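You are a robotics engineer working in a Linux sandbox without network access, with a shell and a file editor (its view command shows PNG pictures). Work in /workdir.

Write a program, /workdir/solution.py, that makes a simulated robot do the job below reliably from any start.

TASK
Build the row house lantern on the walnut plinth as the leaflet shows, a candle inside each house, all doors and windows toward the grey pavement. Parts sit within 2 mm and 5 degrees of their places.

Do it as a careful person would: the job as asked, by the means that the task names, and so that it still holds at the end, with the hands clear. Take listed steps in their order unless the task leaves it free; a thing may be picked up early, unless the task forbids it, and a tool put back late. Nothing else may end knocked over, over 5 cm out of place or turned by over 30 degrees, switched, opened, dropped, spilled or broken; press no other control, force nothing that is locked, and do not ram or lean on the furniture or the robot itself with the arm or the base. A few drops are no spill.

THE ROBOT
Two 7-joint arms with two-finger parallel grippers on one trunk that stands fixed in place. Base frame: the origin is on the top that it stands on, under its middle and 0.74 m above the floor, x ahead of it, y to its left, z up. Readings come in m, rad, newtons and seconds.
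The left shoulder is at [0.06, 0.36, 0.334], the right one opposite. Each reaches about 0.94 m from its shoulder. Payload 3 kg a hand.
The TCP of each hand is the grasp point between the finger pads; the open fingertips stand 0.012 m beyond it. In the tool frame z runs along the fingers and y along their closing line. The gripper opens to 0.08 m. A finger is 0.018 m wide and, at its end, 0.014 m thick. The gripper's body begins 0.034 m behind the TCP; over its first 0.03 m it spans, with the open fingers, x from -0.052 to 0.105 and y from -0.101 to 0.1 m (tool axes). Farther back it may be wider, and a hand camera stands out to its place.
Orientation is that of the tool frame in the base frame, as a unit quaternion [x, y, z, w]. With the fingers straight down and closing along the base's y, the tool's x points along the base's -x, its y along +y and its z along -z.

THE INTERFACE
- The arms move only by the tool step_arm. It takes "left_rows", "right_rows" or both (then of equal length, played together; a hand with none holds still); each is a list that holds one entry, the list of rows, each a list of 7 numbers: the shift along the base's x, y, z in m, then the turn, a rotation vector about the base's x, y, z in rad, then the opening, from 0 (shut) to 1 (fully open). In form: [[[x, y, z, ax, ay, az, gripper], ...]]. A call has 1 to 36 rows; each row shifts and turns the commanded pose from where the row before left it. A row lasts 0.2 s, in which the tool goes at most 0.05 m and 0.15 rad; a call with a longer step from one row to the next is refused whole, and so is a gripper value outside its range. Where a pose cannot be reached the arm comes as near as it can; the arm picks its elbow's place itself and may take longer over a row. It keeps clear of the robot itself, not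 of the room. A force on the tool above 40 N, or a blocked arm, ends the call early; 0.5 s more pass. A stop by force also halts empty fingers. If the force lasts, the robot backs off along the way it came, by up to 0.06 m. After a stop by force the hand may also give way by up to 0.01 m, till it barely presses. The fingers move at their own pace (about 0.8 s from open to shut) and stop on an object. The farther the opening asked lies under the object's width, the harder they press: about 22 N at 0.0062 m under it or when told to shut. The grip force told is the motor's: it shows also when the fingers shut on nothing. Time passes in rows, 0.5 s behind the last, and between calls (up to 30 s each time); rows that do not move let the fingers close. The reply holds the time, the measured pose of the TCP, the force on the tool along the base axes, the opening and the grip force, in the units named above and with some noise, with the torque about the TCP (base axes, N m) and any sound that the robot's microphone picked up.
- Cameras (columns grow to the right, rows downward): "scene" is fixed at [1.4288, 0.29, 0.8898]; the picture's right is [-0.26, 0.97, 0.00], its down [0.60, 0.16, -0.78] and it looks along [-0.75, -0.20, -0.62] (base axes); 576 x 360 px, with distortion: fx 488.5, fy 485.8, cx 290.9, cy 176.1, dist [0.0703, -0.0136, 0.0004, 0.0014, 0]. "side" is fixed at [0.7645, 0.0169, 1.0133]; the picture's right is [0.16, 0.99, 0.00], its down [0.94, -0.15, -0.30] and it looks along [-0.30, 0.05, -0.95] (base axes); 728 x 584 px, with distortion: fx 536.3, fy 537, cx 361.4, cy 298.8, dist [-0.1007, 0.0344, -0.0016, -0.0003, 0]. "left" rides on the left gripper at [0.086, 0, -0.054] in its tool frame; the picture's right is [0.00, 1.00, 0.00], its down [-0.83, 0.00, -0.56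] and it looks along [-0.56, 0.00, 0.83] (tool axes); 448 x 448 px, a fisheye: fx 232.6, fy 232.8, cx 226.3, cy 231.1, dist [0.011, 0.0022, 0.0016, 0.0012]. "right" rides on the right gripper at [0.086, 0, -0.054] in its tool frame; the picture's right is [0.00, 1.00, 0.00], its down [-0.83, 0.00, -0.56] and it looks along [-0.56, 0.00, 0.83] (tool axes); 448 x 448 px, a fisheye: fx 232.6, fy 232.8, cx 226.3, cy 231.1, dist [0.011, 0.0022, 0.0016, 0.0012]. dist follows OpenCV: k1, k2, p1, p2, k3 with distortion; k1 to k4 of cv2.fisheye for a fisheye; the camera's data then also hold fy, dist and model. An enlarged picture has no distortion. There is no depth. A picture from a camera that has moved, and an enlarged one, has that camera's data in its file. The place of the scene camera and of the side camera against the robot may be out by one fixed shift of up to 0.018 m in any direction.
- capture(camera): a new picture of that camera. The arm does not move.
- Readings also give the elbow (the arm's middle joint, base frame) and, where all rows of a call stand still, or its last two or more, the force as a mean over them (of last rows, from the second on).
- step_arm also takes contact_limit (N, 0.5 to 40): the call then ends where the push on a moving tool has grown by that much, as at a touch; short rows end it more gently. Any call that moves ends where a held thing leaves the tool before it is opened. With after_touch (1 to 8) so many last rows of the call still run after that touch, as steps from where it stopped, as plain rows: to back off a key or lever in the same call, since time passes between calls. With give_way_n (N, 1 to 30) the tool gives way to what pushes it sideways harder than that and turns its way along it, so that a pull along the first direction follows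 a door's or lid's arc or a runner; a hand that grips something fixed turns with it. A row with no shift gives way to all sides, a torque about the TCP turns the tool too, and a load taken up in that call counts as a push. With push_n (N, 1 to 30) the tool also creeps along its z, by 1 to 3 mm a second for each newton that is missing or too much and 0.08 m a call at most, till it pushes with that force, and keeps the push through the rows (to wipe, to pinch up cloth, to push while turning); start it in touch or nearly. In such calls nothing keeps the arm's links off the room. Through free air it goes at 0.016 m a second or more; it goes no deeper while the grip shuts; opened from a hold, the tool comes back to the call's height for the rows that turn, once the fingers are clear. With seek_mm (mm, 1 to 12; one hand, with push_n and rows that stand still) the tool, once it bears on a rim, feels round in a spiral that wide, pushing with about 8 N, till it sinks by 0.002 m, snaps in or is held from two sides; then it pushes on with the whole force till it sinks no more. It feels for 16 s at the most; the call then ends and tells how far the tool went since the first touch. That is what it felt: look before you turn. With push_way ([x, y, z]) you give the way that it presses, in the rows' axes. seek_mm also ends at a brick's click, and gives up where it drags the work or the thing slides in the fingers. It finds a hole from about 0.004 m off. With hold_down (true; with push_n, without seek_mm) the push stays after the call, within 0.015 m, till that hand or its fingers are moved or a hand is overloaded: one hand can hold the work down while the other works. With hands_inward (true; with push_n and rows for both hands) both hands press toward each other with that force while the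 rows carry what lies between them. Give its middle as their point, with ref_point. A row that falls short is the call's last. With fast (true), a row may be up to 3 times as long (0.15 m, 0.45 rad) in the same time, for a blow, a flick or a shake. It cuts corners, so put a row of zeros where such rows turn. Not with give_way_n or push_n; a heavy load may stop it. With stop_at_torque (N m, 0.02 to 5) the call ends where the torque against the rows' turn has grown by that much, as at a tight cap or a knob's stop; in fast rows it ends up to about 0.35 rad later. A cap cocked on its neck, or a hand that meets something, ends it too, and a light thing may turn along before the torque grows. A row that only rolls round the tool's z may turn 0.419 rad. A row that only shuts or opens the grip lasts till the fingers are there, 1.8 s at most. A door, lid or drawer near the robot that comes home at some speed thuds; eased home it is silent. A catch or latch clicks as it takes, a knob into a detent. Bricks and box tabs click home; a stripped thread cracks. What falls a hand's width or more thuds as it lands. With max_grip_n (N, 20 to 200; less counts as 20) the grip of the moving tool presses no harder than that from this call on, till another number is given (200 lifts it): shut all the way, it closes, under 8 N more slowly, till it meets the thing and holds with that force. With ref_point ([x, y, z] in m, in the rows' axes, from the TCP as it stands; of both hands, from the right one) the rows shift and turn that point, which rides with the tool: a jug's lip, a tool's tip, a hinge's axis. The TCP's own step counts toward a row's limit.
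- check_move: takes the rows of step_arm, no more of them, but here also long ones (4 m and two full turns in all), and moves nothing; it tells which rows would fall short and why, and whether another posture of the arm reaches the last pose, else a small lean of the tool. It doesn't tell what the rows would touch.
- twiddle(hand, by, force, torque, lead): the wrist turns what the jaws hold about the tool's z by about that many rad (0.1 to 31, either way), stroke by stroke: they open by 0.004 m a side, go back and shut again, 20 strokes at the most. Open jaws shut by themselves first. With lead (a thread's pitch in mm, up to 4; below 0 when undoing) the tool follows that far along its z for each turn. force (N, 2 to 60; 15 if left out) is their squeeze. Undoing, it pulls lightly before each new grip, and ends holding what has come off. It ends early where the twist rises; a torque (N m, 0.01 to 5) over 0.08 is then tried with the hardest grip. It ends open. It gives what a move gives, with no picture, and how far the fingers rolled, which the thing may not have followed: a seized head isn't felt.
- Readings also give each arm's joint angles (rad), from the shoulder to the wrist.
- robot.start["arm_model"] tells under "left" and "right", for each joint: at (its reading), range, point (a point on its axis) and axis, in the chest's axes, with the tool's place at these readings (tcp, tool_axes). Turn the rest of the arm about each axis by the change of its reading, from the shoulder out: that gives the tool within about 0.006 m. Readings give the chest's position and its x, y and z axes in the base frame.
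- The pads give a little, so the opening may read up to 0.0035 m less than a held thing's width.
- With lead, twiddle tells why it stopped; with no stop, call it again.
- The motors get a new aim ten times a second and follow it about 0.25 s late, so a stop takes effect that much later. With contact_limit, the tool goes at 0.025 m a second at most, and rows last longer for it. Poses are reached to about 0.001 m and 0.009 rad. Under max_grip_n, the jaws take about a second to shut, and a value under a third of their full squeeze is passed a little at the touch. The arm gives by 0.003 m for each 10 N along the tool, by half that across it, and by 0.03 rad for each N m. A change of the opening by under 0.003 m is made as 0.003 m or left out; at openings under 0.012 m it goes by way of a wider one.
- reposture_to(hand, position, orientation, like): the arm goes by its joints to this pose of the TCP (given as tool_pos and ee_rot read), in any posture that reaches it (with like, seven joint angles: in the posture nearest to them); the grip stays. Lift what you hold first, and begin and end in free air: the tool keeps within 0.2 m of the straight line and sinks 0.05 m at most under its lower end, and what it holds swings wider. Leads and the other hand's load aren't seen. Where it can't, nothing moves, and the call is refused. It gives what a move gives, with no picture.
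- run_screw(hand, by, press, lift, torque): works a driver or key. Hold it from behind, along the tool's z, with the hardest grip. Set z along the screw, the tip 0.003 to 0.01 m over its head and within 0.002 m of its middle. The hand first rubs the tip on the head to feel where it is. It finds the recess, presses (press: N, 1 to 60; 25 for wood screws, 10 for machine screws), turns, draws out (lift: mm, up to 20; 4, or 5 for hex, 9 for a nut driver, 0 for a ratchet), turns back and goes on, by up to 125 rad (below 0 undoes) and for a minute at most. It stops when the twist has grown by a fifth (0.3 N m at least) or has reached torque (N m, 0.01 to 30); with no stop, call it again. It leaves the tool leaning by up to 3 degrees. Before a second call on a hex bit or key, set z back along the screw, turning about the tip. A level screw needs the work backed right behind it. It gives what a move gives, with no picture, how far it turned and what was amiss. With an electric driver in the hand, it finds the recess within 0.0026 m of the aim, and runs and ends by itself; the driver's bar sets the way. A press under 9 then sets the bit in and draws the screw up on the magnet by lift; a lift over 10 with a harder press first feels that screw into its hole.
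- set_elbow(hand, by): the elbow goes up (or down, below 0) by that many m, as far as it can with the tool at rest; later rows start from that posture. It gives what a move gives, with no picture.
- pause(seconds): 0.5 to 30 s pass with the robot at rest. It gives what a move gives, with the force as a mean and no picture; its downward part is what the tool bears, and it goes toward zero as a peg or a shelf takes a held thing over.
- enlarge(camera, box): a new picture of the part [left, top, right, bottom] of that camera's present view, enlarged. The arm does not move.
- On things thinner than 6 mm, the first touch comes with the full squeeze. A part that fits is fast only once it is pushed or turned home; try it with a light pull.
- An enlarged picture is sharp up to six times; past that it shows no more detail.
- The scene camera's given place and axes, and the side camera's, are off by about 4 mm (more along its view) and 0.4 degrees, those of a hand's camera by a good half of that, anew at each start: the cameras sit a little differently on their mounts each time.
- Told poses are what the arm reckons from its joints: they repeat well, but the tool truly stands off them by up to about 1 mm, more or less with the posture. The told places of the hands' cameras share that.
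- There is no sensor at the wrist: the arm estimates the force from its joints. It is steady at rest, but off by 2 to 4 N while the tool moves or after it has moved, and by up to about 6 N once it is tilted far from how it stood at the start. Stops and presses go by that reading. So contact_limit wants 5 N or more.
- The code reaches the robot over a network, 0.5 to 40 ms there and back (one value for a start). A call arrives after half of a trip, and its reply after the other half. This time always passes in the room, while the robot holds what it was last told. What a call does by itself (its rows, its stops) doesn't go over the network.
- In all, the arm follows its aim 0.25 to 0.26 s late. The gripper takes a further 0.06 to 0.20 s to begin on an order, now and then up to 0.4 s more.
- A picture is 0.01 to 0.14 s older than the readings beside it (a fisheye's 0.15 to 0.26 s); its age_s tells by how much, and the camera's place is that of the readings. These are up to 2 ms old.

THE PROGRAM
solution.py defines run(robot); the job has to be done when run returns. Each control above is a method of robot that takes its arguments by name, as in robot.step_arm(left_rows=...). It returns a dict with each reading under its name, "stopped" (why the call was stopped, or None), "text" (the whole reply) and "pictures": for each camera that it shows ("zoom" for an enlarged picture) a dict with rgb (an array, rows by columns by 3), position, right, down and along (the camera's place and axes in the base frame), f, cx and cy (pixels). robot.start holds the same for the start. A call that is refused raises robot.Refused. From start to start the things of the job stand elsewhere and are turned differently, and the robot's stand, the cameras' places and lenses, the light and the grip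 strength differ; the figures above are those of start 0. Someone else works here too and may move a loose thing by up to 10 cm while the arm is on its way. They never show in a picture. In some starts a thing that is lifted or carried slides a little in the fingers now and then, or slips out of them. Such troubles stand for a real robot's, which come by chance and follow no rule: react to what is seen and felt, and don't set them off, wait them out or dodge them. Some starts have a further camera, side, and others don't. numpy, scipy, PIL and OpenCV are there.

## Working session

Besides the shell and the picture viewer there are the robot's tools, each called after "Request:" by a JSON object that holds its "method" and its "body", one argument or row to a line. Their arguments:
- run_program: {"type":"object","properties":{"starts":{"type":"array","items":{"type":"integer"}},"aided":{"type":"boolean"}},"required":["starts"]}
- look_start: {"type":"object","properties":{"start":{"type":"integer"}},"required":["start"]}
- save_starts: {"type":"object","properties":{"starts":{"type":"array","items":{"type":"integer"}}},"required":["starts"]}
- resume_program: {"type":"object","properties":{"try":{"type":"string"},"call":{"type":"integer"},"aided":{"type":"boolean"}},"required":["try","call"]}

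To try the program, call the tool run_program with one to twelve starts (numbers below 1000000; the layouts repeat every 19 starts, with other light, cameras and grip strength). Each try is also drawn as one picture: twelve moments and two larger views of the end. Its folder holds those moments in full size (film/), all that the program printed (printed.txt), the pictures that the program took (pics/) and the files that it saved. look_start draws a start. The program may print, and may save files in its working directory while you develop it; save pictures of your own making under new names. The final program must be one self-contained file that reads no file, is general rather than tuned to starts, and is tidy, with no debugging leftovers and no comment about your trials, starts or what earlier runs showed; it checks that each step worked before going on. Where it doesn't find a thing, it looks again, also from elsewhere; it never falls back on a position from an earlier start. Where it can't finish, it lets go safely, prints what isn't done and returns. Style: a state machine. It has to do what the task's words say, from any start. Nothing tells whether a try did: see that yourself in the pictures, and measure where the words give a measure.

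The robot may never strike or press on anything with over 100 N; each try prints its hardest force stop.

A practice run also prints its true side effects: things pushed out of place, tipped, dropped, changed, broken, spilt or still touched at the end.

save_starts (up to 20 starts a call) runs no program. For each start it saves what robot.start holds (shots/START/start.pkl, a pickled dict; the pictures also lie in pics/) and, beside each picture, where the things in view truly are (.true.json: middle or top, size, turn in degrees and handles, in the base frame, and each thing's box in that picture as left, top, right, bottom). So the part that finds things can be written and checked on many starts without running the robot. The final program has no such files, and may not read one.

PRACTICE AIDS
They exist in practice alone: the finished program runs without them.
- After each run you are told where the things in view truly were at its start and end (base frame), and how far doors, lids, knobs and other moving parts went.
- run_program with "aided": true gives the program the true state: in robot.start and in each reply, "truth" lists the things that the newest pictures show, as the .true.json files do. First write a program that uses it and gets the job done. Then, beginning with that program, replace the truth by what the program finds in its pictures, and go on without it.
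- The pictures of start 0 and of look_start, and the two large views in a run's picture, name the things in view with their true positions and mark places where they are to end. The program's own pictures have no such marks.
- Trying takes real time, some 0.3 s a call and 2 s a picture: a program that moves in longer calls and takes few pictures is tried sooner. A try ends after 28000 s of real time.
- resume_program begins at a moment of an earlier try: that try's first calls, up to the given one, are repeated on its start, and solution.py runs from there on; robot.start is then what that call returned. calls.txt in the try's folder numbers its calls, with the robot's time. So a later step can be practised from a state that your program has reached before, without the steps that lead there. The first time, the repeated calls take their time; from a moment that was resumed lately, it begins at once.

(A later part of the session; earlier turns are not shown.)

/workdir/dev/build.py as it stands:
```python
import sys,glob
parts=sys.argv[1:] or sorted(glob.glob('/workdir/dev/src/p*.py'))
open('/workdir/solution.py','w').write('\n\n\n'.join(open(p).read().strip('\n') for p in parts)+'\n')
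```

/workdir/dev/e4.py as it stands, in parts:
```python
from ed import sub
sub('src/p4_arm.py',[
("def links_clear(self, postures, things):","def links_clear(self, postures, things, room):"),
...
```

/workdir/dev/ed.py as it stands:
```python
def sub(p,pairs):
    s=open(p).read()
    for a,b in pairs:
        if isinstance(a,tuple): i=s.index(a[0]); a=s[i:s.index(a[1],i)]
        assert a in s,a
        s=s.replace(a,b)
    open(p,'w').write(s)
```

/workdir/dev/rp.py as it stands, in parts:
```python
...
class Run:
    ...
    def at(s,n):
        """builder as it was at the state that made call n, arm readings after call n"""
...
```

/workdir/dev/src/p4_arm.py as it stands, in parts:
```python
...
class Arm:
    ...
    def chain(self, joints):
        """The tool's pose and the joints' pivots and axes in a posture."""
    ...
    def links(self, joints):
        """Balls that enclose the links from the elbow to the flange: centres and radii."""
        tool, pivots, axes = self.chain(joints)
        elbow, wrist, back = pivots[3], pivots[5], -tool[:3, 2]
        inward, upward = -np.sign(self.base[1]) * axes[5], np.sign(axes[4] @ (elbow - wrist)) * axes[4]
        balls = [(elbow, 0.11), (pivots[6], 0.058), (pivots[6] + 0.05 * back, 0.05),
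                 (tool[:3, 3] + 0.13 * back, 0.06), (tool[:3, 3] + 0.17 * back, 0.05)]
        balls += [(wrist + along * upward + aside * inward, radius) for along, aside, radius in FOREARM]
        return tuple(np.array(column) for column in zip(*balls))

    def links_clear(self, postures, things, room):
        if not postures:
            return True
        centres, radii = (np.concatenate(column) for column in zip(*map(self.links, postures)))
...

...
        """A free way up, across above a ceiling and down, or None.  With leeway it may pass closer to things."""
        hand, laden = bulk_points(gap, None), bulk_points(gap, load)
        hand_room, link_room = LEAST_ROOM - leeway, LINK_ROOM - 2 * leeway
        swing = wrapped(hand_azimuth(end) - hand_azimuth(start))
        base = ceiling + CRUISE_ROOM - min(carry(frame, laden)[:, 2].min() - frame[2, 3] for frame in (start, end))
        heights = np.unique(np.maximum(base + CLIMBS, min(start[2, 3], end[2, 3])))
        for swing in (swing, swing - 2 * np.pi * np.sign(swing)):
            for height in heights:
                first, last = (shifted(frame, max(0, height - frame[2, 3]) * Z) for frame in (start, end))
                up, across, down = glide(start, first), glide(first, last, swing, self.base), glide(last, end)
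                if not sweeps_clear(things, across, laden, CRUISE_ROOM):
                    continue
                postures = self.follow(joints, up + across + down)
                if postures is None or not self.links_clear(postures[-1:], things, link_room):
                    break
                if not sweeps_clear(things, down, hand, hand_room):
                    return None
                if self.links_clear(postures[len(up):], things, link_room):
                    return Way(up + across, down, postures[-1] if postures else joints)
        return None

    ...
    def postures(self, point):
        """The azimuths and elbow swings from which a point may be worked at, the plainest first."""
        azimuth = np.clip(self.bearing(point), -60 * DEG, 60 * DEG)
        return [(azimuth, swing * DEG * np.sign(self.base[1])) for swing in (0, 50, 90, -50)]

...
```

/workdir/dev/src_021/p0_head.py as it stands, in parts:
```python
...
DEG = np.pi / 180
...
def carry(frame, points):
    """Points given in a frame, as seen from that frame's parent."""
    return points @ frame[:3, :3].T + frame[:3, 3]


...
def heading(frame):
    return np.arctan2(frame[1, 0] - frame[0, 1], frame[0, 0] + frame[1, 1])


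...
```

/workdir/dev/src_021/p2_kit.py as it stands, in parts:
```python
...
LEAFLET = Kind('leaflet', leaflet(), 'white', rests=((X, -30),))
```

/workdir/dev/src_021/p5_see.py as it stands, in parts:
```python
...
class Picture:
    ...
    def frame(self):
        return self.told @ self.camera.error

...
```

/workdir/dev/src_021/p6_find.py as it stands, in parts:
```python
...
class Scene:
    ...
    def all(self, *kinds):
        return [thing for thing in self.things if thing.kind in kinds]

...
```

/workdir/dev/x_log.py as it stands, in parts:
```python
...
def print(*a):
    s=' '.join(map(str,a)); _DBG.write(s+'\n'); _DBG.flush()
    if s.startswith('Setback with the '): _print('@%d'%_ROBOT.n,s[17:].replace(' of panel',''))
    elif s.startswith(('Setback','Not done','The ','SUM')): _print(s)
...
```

View /workdir/runs/022_start22/film.png

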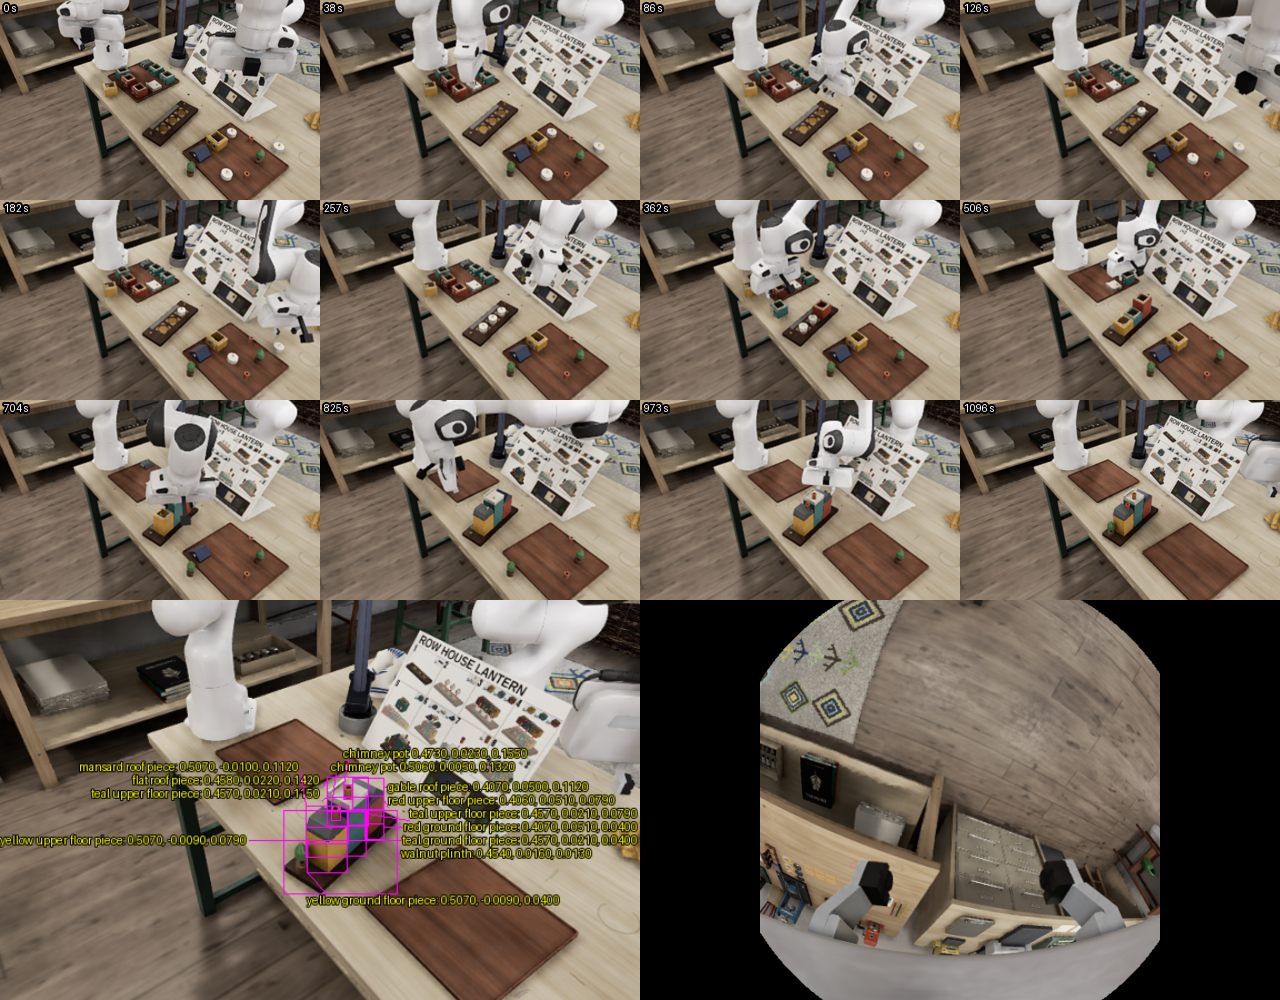

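```bash
cd /workdir/dev; cat > t_blk.py <<'EOF'
from rp import *
np.set_printoptions(precision=3,suppress=True,linewidth=160)
r=Run(sys.argv[1]); n=int(sys.argv[2])
for k in range(n-12,n+4):
    name,kw,c,_=r.log[k-1]
    if name in('step_arm','reposture_to') and isinstance(c,dict): print(k,name,len(kw.get('left_rows',[[]])[0]),np.array(c['left_joint angles']),'elbow',np.array(c['left_elbow']),'tcp',np.array(c['left_tool_pos']),'F',np.array(c['left_contact_force']))
print(r.log[n-1][2]['text'][:400])
b=r.at(n); a=b.arm
print(a.chain(a.joints)[1]); print([ (t.kind.name,t.frame[:3,3],heading(t.frame)/DEG) for t in b.scene.all(LEAFLET)])
print(r.log[n-1][2]['right_elbow'],r.log[n-1][2]['right_tool_pos'])
print(a.limits.T)
EOF
python3 t_blk.py 022_start22 517
```

```text
505 step_arm 10 [ 0.871  0.532  0.     1.585 -0.126  1.279 -3.543] elbow [0.209 0.183 0.564] tcp [ 0.486 -0.113  0.214] F [-0.1  0.5 -0.7]
509 step_arm 36 [ 0.911 -0.096  0.096  2.545 -0.428  0.651  1.595] elbow [0.085 0.314 0.656] tcp [ 0.327 -0.017  0.214] F [ 1.4 -1.6 -0.6]
513 step_arm 14 [ 1.3   -0.36  -0.873  2.756 -0.12   0.442 -0.787] elbow [0.104 0.436 0.649] tcp [0.423 0.144 0.214] F [ 0.4 -1.4  0.6]
517 step_arm 14 [ 2.199 -0.194 -1.724  2.372  0.14   0.749 -1.677] elbow [0.169 0.371 0.642] tcp [0.489 0.104 0.216] F [ 0.6 -0.1 -0.4]
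519 step_arm 4 [ 1.707 -0.272 -1.215  2.307  0.035  0.922 -1.559] elbow [0.144 0.406 0.646] tcp [0.489 0.105 0.29 ] F [ 0.1 -0.6 -0.1]
520 step_arm 5 [ 1.588 -0.41  -1.005  2.084 -0.066  1.243 -1.405] elbow [0.131 0.444 0.641] tcp [0.489 0.105 0.42 ] F [ 1.2 -0.3 -1. ]
time: 575.3
left_tool_pos: [0.4888, 0.104, 0.2163]
left_ee_rot: [0.845, 0.515, -0.123, 0.073]
left_contact_force: [0.6, -0.1, -0.4]
left_torque: [-0.11, 0.1, -0.03]
left_finger_gap: 0.0636
left_grasp_force: 0.2
left_joint angles: [2.199, -0.194, -1.724, 2.372, 0.14, 0.749, -1.677]
left_elbow: [0.1692, 0.3708, 0.6422]
right_tool_pos: [-0.1606, -0.9646, 0.3945]
right_ee_rot: [0.819, 0.574, -0.001, 0
[[0.06  0.36  0.334]
 [0.06  0.36  0.334]
 [0.096 0.409 0.644]
 [0.169 0.371 0.642]
 [0.434 0.187 0.418]
 [0.434 0.187 0.418]
 [0.502 0.128 0.312]]
[('leaflet', array([0.248, 0.167, 0.   ]), np.float64(40.55656418935289))]
[0.0092, -0.5141, 0.617] [-0.1606, -0.9646, 0.3945]
[[-2.862 -1.728 -2.862  0.52  -2.862 -0.576 -3.648]
 [ 2.862  1.728  2.862  3.037  2.862  3.124  2.077]]
```

```bash
cd /workdir/dev; cat > t_sh.py <<'EOF'
from rp import *
np.set_printoptions(precision=3,suppress=True,linewidth=160)
for d in sorted(glob.glob('/workdir/runs/0[12]*/calls.pkl')):
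    name=d.split('/')[-2]
    try:
        r=Run(name); b=r.at(len(r.log)); L=b.scene.all(LEAFLET)[0]
    except Exception as e: continue
    a=b.arms[0]; top=carry(L.frame,np.array([0,0,.305])); n=np.cross(Z,L.frame[:3,0]); dist=-(top-a.base)@n
    q=np.array([c['left_joint angles'] for _,_,c,_ in r.log if isinstance(c,dict) and 'left_joint angles' in c])
    print(name,'layout',int(name.split('start')[1])%19,'top',top,'dist %.3f'%dist,'normal %.0f'%(np.arctan2(-n[1],-n[0])/DEG),'q1 %.2f..%.2f'%(q[:,0].min(),q[:,0].max()),'q2 %.2f..%.2f'%(q[:,1].min(),q[:,1].max()))
print(b.arms[0].axes[:2],b.arms[1].axes[:2],b.arms[0].zero)
EOF
python3 t_sh.py
```

```text
014_start0 layout 0 top [0.17  0.242 0.264] dist 0.162 normal -45 q1 -1.68..2.67 q2 -0.71..1.22
018_start12 layout 12 top [0.156 0.28  0.264] dist 0.124 normal -44 q1 -2.78..1.69 q2 -1.09..1.34
018_start15 layout 15 top [0.171 0.298 0.264] dist 0.121 normal -48 q1 -0.82..1.69 q2 -0.30..0.88
018_start6 layout 6 top [0.214 0.337 0.264] dist 0.128 normal -43 q1 -1.57..2.75 q2 -0.89..1.43
019_start15 layout 15 top [0.172 0.296 0.264] dist 0.122 normal -48 q1 -1.85..2.34 q2 -0.63..1.06
019_start2 layout 2 top [0.146 0.266 0.264] dist 0.127 normal -43 q1 -1.53..1.29 q2 -0.19..1.40
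019_start4 layout 4 top [0.164 0.292 0.264] dist 0.123 normal -41 q1 -1.49..2.15 q2 -0.52..1.34
019_start5 layout 5 top [0.138 0.253 0.264] dist 0.129 normal -41 q1 -1.45..2.10 q2 -0.40..1.25
020_start7 layout 7 top [0.203 0.298 0.264] dist 0.147 normal -44 q1 -0.82..2.52 q2 -0.63..1.33
021_start11 layout 11 top [0.15  0.274 0.264] dist 0.124 normal -49 q1 -1.68..2.63 q2 -0.86..1.27
021_start16 layout 16 top [0.197 0.329 0.264] dist 0.118 normal -45 q1 -1.48..2.86 q2 -1.19..1.40
021_start9 layout 9 top [0.164 0.248 0.264] dist 0.151 normal -55 q1 -0.09..2.72 q2 -0.94..1.14
022_start19 layout 0 top [0.171 0.242 0.264] dist 0.162 normal -45 q1 -0.29..2.71 q2 -0.87..1.19
022_start20 layout 1 top [0.162 0.24  0.264] dist 0.154 normal -39 q1 -0.33..2.81 q2 -1.26..1.23
022_start22 layout 3 top [0.15  0.277 0.264] dist 0.121 normal -49 q1 -1.44..2.20 q2 -0.48..1.38
022_start33 layout 14 top [0.193 0.331 0.264] dist 0.113 normal -46 q1 -1.78..2.61 q2 -1.12..1.32
022_start36 layout 17 top [0.18  0.299 0.264] dist 0.126 normal -48 q1 -0.14..2.81 q2 -1.25..1.11
022_start37 layout 18 top [0.135 0.261 0.264] dist 0.123 normal -47 q1 -1.57..2.80 q2 -0.99..1.57
[[ 0.     0.    -1.   ]
 [ 0.034  0.999  0.   ]] [[ 0.     0.     1.   ]
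 [-0.159  0.987  0.   ]] [ 0.033 -0.11   0.065  2.15   0.006  1.103  0.096]
```

```bash
cd /workdir; ls runs/022_start22/film | head -20; ls shots/3 shots/3/pics 2>/dev/null | head -20; python3 - <<'EOF'
import cv2,glob
fs=sorted(glob.glob('/workdir/shots/*/pics/*side.png'))+sorted(glob.glob('/workdir/shots/*/*side.png'))
print(len(fs),fs[:3])
ims=[cv2.imread(f) for f in fs if '/3/' in f or '/14/' in f or '/11/' in f or '/18/' in f][:2]
if ims:
    import numpy as np
    cv2.imwrite('/tmp/a.png',np.hstack([cv2.resize(i[0:300,380:728],None,fx=2,fy=2,interpolation=cv2.INTER_CUBIC) for i in ims]))
EOF
```

```text
00_0s.png
01_38s.png
02_86s.png
03_126s.png
04_182s.png
05_257s.png
06_362s.png
07_506s.png
08_704s.png
09_825s.png
10_973s.png
11_1096s.png
shots/3:
pics
start.pkl

shots/3/pics:
000_left.json
000_left.png
000_left.true.json
000_right.json
000_right.png
000_right.true.json
000_scene.json
000_scene.png
000_scene.true.json
000_side.json
000_side.png
000_side.true.json
19 ['/workdir/shots/0/pics/000_side.png', '/workdir/shots/1/pics/000_side.png', '/workdir/shots/10/pics/000_side.png']
```

View /tmp/a.png

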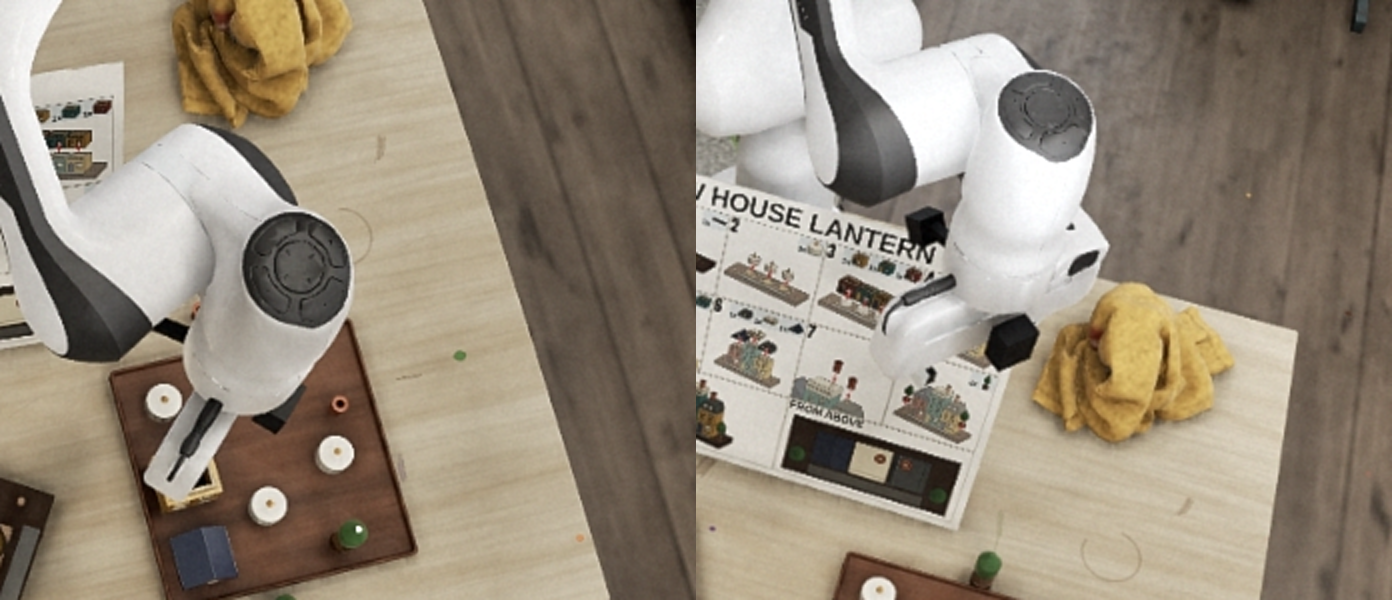

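```bash
cd /workdir; python3 - <<'EOF'
import cv2,glob,numpy as np
fs=sorted(glob.glob('/workdir/runs/022_start22/film/*.png'))
ims=[cv2.imread(f) for f in fs]; print(ims[0].shape)
h,w=ims[0].shape[:2]
c=[cv2.resize(i[:int(h*.42),int(w*.55):],None,fx=1.25,fy=1.25,interpolation=cv2.INTER_CUBIC) for i in ims]
cv2.imwrite('/tmp/a.png',np.vstack([np.hstack(c[k:k+4]) for k in (0,4,8)]))
EOF
```

```text
(400, 640, 3)
```

View /tmp/a.png

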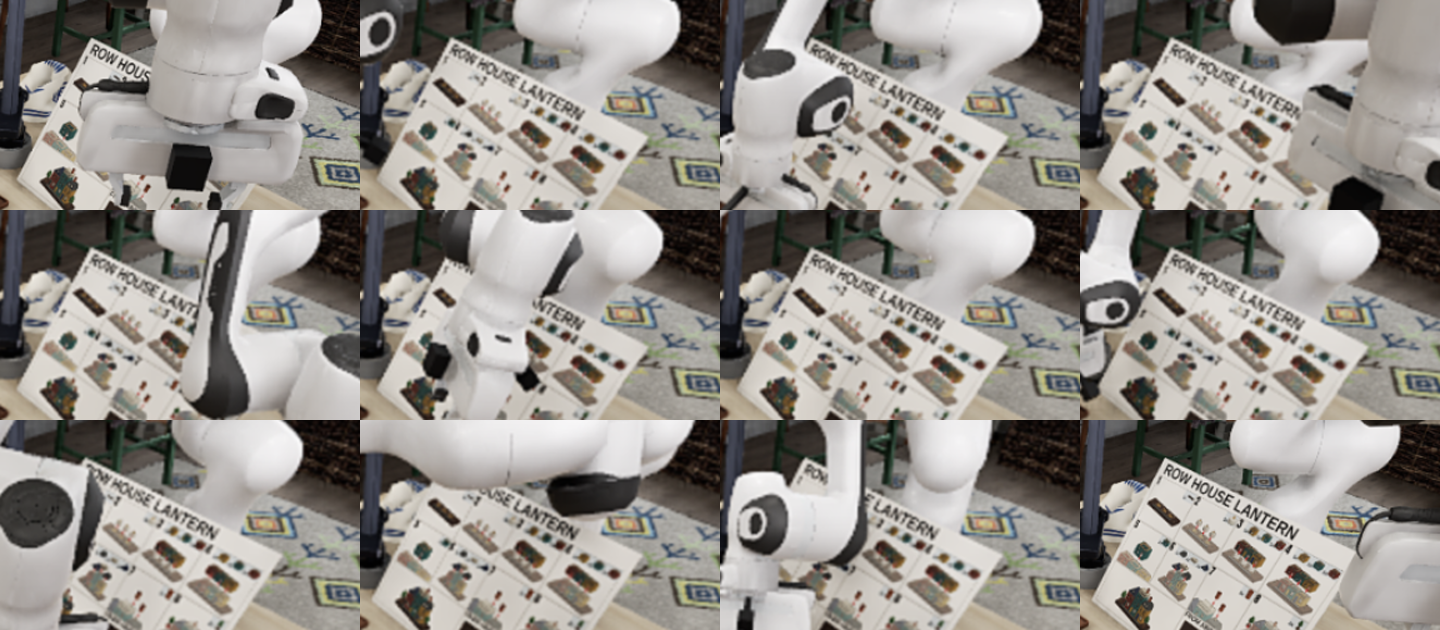

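```bash
cd /workdir/runs; for r in 022_start19 022_start22; do grep -B6 -A8 "do not hold" $r/debug.txt | cut -c1-170; echo; done; grep -B9 -A12 "does not go down" 022_start36/debug.txt | cut -c1-170; echo; grep -B6 -A10 "no way down" 022_start22/debug.txt | cut -c1-170; grep -h "cpu[2-9][0-9]" 022*/debug.txt | cut -c1-150
```

```text
    build@89 True err -0.5 0.8 y0.2
choose>INSPECT n89 t102 real147 cpu0 == the candle of panel 2
    examine@93 candle 1 e0.96 p0.86 s198 lead 999 lean 0 err -0.7 0.9 y0.0
plan>APPROACH n95 t106 real152 cpu0 left final=True az-12 tilt-0 gap47 at [0.   0.   0.02]
    refit@99 candle e0.96 p0.81 s193 moved [ 0.9 -0.3  0.8] err 0.1 0.6 y0.0
    feel -0.0 force [-0.2  0.7  1.1]
Setback with the candle of panel 2: the fingers do not hold it
grasp>CHOOSE n106 t119 real163 cpu0 gap 46.8
choose>INSPECT n106 t119 real163 cpu0 == the candle of panel 2
    examine@110 candle 1 e0.12 p0.00 s197 lead 999 lean 0 
    examine@110 candle 3 e0.14 p0.00 s156 lead 999 lean 138 
Setback with the candle of panel 2: the part has gone
survey>TAKE_STOCK n143 t144 real203 cpu1 20 things
take_stock>MEASURE n143 t144 real205 cpu2 21 things
    gauge@159 4 views cam [ 0.1  0.6 -0.2] [-0.03 -0.03 -0.03] plinth e0.71 err -0.5 1.1 y0.2

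    build@90 True err 0.2 -0.8 y0.2
choose>INSPECT n90 t100 real157 cpu0 == the candle of panel 2
    examine@94 candle 1 e0.97 p0.89 s197 lead 999 lean 0 err 0.0 -0.3 y0.0
plan>APPROACH n96 t104 real163 cpu0 left final=True az-12 tilt-0 gap47 at [0.   0.   0.02]
    refit@100 candle e0.96 p0.91 s198 moved [ 0.6 -0.   0.9] err 0.7 -0.3 y0.0
    feel 0.0 force [ 0.1  0.5 -0.4]
Setback with the candle of panel 2: the fingers do not hold it
grasp>CHOOSE n107 t117 real175 cpu0 gap 47.0
choose>INSPECT n107 t117 real175 cpu0 == the candle of panel 2
    examine@111 candle 1 e0.04 p0.00 s198 lead 999 lean 0 
    examine@111 candle 3 e0.17 p0.00 s170 lead 999 lean 138 
Setback with the candle of panel 2: the part has gone
survey>TAKE_STOCK n144 t142 real216 cpu1 20 things
take_stock>MEASURE n144 t142 real218 cpu2 21 things
    gauge@161 4 views cam [ 0.1  0.4 -0.2] [0.04 0.05 0.04] plinth e0.75 err -0.3 -0.6 y0.2

plan>APPROACH n783 t910 real1036 cpu3 left final=True az-12 tilt-30 gap38 at [0.021 0.    0.04 ]
    refit@787 tree e0.75 p0.84 s225 moved [ 0.7 -0.3 -0.3] 
    feel 0.6 force [-1.2 -0.3 -1.6]
grasp>TRANSPORT n792 t922 real1045 cpu0 gap 24.3
    held@797 e0.56 p0.38 s225 moved [-1.2 -0.4  2.6] turn 0.1 
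    build@798 True err 1.5 -1.7 y0.2
    refit@798 plinth e0.74 p0.34 s581 moved [-0.2 -0.1 -0.5] err 1.2 -1.7 y0.4
    stopped@802: in row 6 (left hand): the force on the tool changed by as much as was asked; the c
    feel 8.4 force [-1.7 -0.9 -2.2]
Setback with the tree of panel 8: it does not go down
    held@807 e0.63 p0.38 s238 moved [ 1.3 -0.1 -1.6] turn 0.9 
    build@808 True err 0.3 -0.7 y0.4
    refit@808 plinth e0.77 p0.45 s581 moved [-0.   0.1  0.2] err 0.3 -0.6 y0.3
    feel 0.3 force [-1.5 -1.5 -1.6]
    trim [0.1 0.3 0.7]
    build@824 True err 0.6 -1.0 y0.3
choose>MEASURE n824 t960 real1116 cpu0 == the tree of panel 8
    gauge@840 4 views cam [ 0.1  2.  -0.3] [ 0.31 -0.02 -0.02] plinth e0.84 err 0.6 -0.7 y0.3
    6(-0.0 -0.6 z0.8 y0.3 e63) 10(0.8 -0.6 z0.9 y0.3 e77) 11(-0.2 0.1 z0.4 y0.2 e80) 12(-0.5 -0.9 z0.7 y0.0 e73) 13(-0.4 0.3 z0.8 y0.0 e62) 14(-0.3 -0.4 z0.9 y0.0 e65) 15
choose>FINISH n840 t981 real1142 cpu0 == the tree of panel 8
MEASURE 8 views; camera [-0.   1.4  0.1] [0.23 0.   0.02]
OFF red ground floor     3   0.1   0.1  -0.6 yaw  0.1

    refit@845 tree e0.92 p0.96 s101 moved [ 0.2 -0.3 -0.5] 
    feel 0.0 force [ 1.  -0.6  1.3]
grasp>TRANSPORT n850 t952 real1087 cpu0 gap 24.4
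    held@855 e0.85 p0.85 s168 moved [-0.2  0.1 -0.2] turn 0.0 
    build@856 True err 1.4 -0.4 y0.2
    refit@856 plinth e0.96 p0.49 s567 moved [-0.1  0.1 -0. ] err 1.3 -0.3 y0.3
Setback with the tree of panel 8: there is no way down
    held@861 e0.80 p0.84 s165 moved [ 0.4  0.2 -0.8] turn 0.0 
    build@862 True err 1.5 0.1 y0.6
    refit@862 plinth e0.94 p0.63 s217 moved [-0.2 -0.2  0.1] err 1.3 -0.1 y0.4
    feel -0.0 force [ 0.6 -1.  -0.2]
    trim [ 0.1 -0.1  0.3]
    build@873 True err 1.5 -0.4 y0.2
choose>INSPECT n873 t980 real1136 cpu0 == the tree of panel 8
    examine@877 tree 1 e0.80 p0.90 s206 lead 999 lean 0 
plan>APPROACH n879 t985 real1146 cpu3 left final=True az-0 tilt-30 gap38 at [0.021 0.    0.04 ]
    refit@883 tree e0.81 p0.82 s260 moved [1.  0.3 0.1] 
plan>APPROACH n794 t979 real1138 cpu41 left final=True az-0 tilt-30 gap38 at [0.021 0.    0.04 ]
plan>APPROACH n626 t787 real923 cpu30 left final=False az48 tilt-10 gap64 at [0.003 0.    0.023]
take_stock>CHOOSE n56 t53 real123 cpu25 21 things
```

```bash
cd /workdir/dev; cat moves.py; python3 moves.py 022_start19 2>&1 | head -8 | cut -c1-200; python3 moves.py 022_start22 2>&1 | head -8 | cut -c1-200
```

```text
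"""moves.py RUN [from to]: when things moved while not held"""
import pickle,sys,numpy as np
d=pickle.load(open('/workdir/runs/%s/calls.pkl'%sys.argv[1],'rb')); log=d['log']
a,b=(int(sys.argv[2]),int(sys.argv[3])) if len(sys.argv)>3 else (0,len(log))
last=None; out=[]
for i,(n,kw,c,dt) in enumerate(log):
    if isinstance(c,dict) and c.get('truth'):
        cur=[(t['name'],np.array(t['centre']),t['yaw']) for t in c['truth']]
        if last and a<=i+1<=b:
            for name,p,yaw in cur:
                old=[q for m,q,_ in last if m==name]
                if old:
                    q=min(old,key=lambda q:np.linalg.norm(q-p))
                    if np.linalg.norm(q-p)>0.0025 and (len(sys.argv)>3 or c.get('left_grasp_force',0)<5): out.append('%d %s %s %s>%s y%.0f'%(i+1,n,name,q,p,yaw))
        last=cur
print('\n'.join(out[:25]))
102 step_arm battery candle [0.488 0.301 0.016]>[0.522 0.341 0.016] y-175
102 step_arm battery candle [0.672 0.219 0.021]>[0.646 0.228 0.021] y-154
103 step_arm battery candle [0.646 0.228 0.021]>[0.605 0.242 0.021] y-154
```

```bash
cd /workdir/dev; cat > e5.py <<'EOF'
from ed import sub
sub('src/p4_arm.py',[
(('''        """Balls that enclose the links from the elbow''','''        balls += [(wrist'''),
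'''        """Balls that enclose the links from the shoulder's housing to the flange: centres and radii."""
        tool, pivots, axes = self.chain(joints)
        shoulder, elbow, wrist, back, side = *pivots[[1, 3, 5]], -tool[:3, 2], np.sign(self.base[1])
        inward, upward = -side * axes[5], np.sign(axes[4] @ (elbow - wrist)) * axes[4]
        balls = [(shoulder + 0.095 * side * axes[1] - 0.035 * Z, 0.04), (shoulder + 0.45 * (pivots[2] - shoulder), 0.055),
                 (elbow, 0.11), (pivots[6], 0.058), (pivots[6] + 0.05 * back, 0.05),
                 (tool[:3, 3] + 0.13 * back, 0.06), (tool[:3, 3] + 0.17 * back, 0.05)]
'''),
('''                if self.links_clear(postures[len(up):], things, link_room):
''','''                if self.links_clear(postures[:len(up)], things, 0) and self.links_clear(postures[len(up):], things, link_room):
'''),
])
EOF
cat ed.py; python3 e5.py; sed -n 131,150p src/p4_arm.py; cat t_plan.py
```

```text
def sub(p,pairs):
    s=open(p).read()
    for a,b in pairs:
        if isinstance(a,tuple): i=s.index(a[0]); a=s[i:s.index(a[1],i)]
        assert a in s,a
        s=s.replace(a,b)
    open(p,'w').write(s)
        return postures

    def links(self, joints):
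        """Balls that enclose the links from the shoulder's housing to the flange: centres and radii."""
        tool, pivots, axes = self.chain(joints)
        shoulder, elbow, wrist, back, side = *pivots[[1, 3, 5]], -tool[:3, 2], np.sign(self.base[1])
        inward, upward = -side * axes[5], np.sign(axes[4] @ (elbow - wrist)) * axes[4]
        balls = [(shoulder + 0.095 * side * axes[1] - 0.035 * Z, 0.04), (shoulder + 0.45 * (pivots[2] - shoulder), 0.055),
                 (elbow, 0.11), (pivots[6], 0.058), (pivots[6] + 0.05 * back, 0.05),
                 (tool[:3, 3] + 0.13 * back, 0.06), (tool[:3, 3] + 0.17 * back, 0.05)]
        balls += [(wrist + along * upward + aside * inward, radius) for along, aside, radius in FOREARM]
        return tuple(np.array(column) for column in zip(*balls))

    def links_clear(self, postures, things, room):
        if not postures:
            return True
        centres, radii = (np.concatenate(column) for column in zip(*map(self.links, postures)))
        return clearance([thing for thing in things if thing is not self.pedestal], centres, radii) >= room

    def route(self, joints, start, end, things, gap, load=None, ceiling=LOOSE, leeway=0.0):
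from off import *
K={k.name:k for k in list(KINDS.values())+[TRAY,LEAFLET,PLINTH]}
def show(s): 
    g=s.grip.frame; return 'tilt%.0f m%.1f'%((np.pi-lean(s.tool))/DEG*np.sign(s.tool[2,0]+1e-9),(s.gap-s.grip.width)*500)
for st in map(int,sys.argv[1:]):
    class R: start=start(st)
    L,Rr=Arm(R,'left'),Arm(R,'right'); S=Scene([MAST,L.pedestal,Rr.pedestal])
    S.things=[Thing(K[n].shape,f,K[n]) for n,f in pickle.load(open('scene_10.pkl','rb')) if n in('tray','leaflet')]
    seen=[]
    for t in truth(st):
        if t['name'] in KINDS and all(length(np.array(t['centre'])-c)>.01 for c in seen): seen.append(np.array(t['centre'])); S.things.append(from_truth(t))
    P=S.all(PLINTH)[0]; P.frame[2,3]=0; out=[]; t0=time.time()
    for step in leaflet_steps():
        goal=P.frame@step.place; c=[t for t in S.all(step.kind) if not hasattr(t,'done')]
        if not c: 
            c=[S.resting(step.kind,np.eye(3),S.free_spots(Thing(step.kind.shape,pose(),step.kind),P.centre)[0])]; S.things+=c
            if step.kind is not TREE: out.append('(fake %s)'%step.kind.name)
        part=c[0]; goals=spins(step.kind,goal); t1=time.time()
        def attempt(part,goals):
            for A in (L,Rr):
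                for po in A.postures(part.centre):
                    r=Planner(A,S.others(part),po).transfer(part,goals,anywhere)
                    if r: return A.name[0],round(po[1]/DEG),r
        r=attempt(part,goals); tag=''
        if r is None:
            r=attempt(part,[S.resting(part.kind,turn(a*DEG*Z),s).frame for s in S.free_spots(part,P.centre) for a in range(0,360,45)]); tag='STAGE'
        if r is None: out.append('NONE %s %s;'%(step.kind.name,part.centre[:2].round(2)))
        elif tag or r[:2]!=('l',0) or time.time()-t1>4: out.append('%s %s %s%d r%.0f %s>%s %.0fs;'%(tag,step.kind.name[:9],r[0],r[1],r[2][0].grip.cost/.6,show(r[2][0]),show(r[2][1]),time.time()-t1))
        part.frame=goal; part.done=1
    print(st,round(heading(P.frame)/DEG),'%.0fs'%(time.time()-t0),' '.join(out),flush=True)
```

```bash
cd /workdir/dev; export OMP_NUM_THREADS=1; (timeout 560 python3 t_plan.py 0 1 2 3 4 5 6 7 8 9 > /tmp/p1.txt 2>&1 &) ; timeout 560 python3 t_plan.py 10 11 12 13 14 15 16 17 18 > /tmp/p2.txt 2>&1; sleep 20; cat /tmp/p1.txt /tmp/p2.txt | cut -c1-260
```

```text
0 170 10s 
1 -95 11s  teal grou l50 r1 tilt-20 m6.0>tilt-20 m6.0 1s;
2 -11 13s  mansard r l90 r1 tilt0 m6.0>tilt0 m6.0 4s;
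3 -31 22s STAGE teal grou l0 r8 tilt-10 m6.0>tilt-10 m6.0 8s;  mansard r l90 r1 tilt-10 m6.0>tilt-10 m6.0 3s;
4 114 14s  mansard r l90 r1 tilt0 m6.0>tilt0 m6.0 4s;
5 -66 14s  mansard r l90 r1 tilt0 m6.0>tilt0 m6.0 4s;
6 118 14s  mansard r l90 r0 tilt-10 m6.0>tilt-10 m6.0 5s;
7 150 10s 
8 -128 40s STAGE teal grou l0 r13 tilt-10 m6.0>tilt-10 m6.0 8s; STAGE mansard r l90 r1 tilt0 m6.0>tilt0 m6.0 20s;  tree l0 r0 tilt30 m6.0>tilt30 m6.0 5s;
10 -92 15s  mansard r l90 r1 tilt0 m6.0>tilt0 m6.0 4s;
11 103 15s  mansard r l90 r0 tilt-10 m6.0>tilt-10 m6.0 6s;
12 120 24s STAGE teal grou l0 r8 tilt-10 m6.0>tilt-10 m6.0 9s;  mansard r l90 r1 tilt-10 m6.0>tilt-10 m6.0 5s;  tree l0 r0 tilt30 m6.0>tilt30 m6.0 5s;
13 -167 14s  mansard r l90 r2 tilt-20 m6.0>tilt-20 m6.0 5s;
14 156 12s  mansard r l50 r4 tilt10 m6.0>tilt10 m6.0 4s;
15 -76 13s  mansard r l90 r1 tilt0 m6.0>tilt0 m6.0 4s;
16 -14 13s  mansard r l90 r1 tilt-10 m6.0>tilt-10 m6.0 4s;
17 -49 15s  mansard r l90 r1 tilt0 m6.0>tilt0 m6.0 4s;  tree l0 r0 tilt30 m6.0>tilt30 m6.0 5s;
18 -15 14s  mansard r l50 r4 tilt10 m3.5>tilt10 m6.0 4s;
```

```bash
cd /workdir/dev; sleep 15; tail -2 /tmp/p1.txt | cut -c1-260; pgrep -fa t_plan
```

```text
8 -128 40s STAGE teal grou l0 r13 tilt-10 m6.0>tilt-10 m6.0 8s; STAGE mansard r l90 r1 tilt0 m6.0>tilt0 m6.0 20s;  tree l0 r0 tilt30 m6.0>tilt30 m6.0 5s;
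9 136 12s  tree l0 r0 tilt30 m6.0>tilt30 m6.0 5s;
```

```bash
cd /workdir/dev; python3 build.py src/p*.py x_log.py
```

```text
(no output)
```

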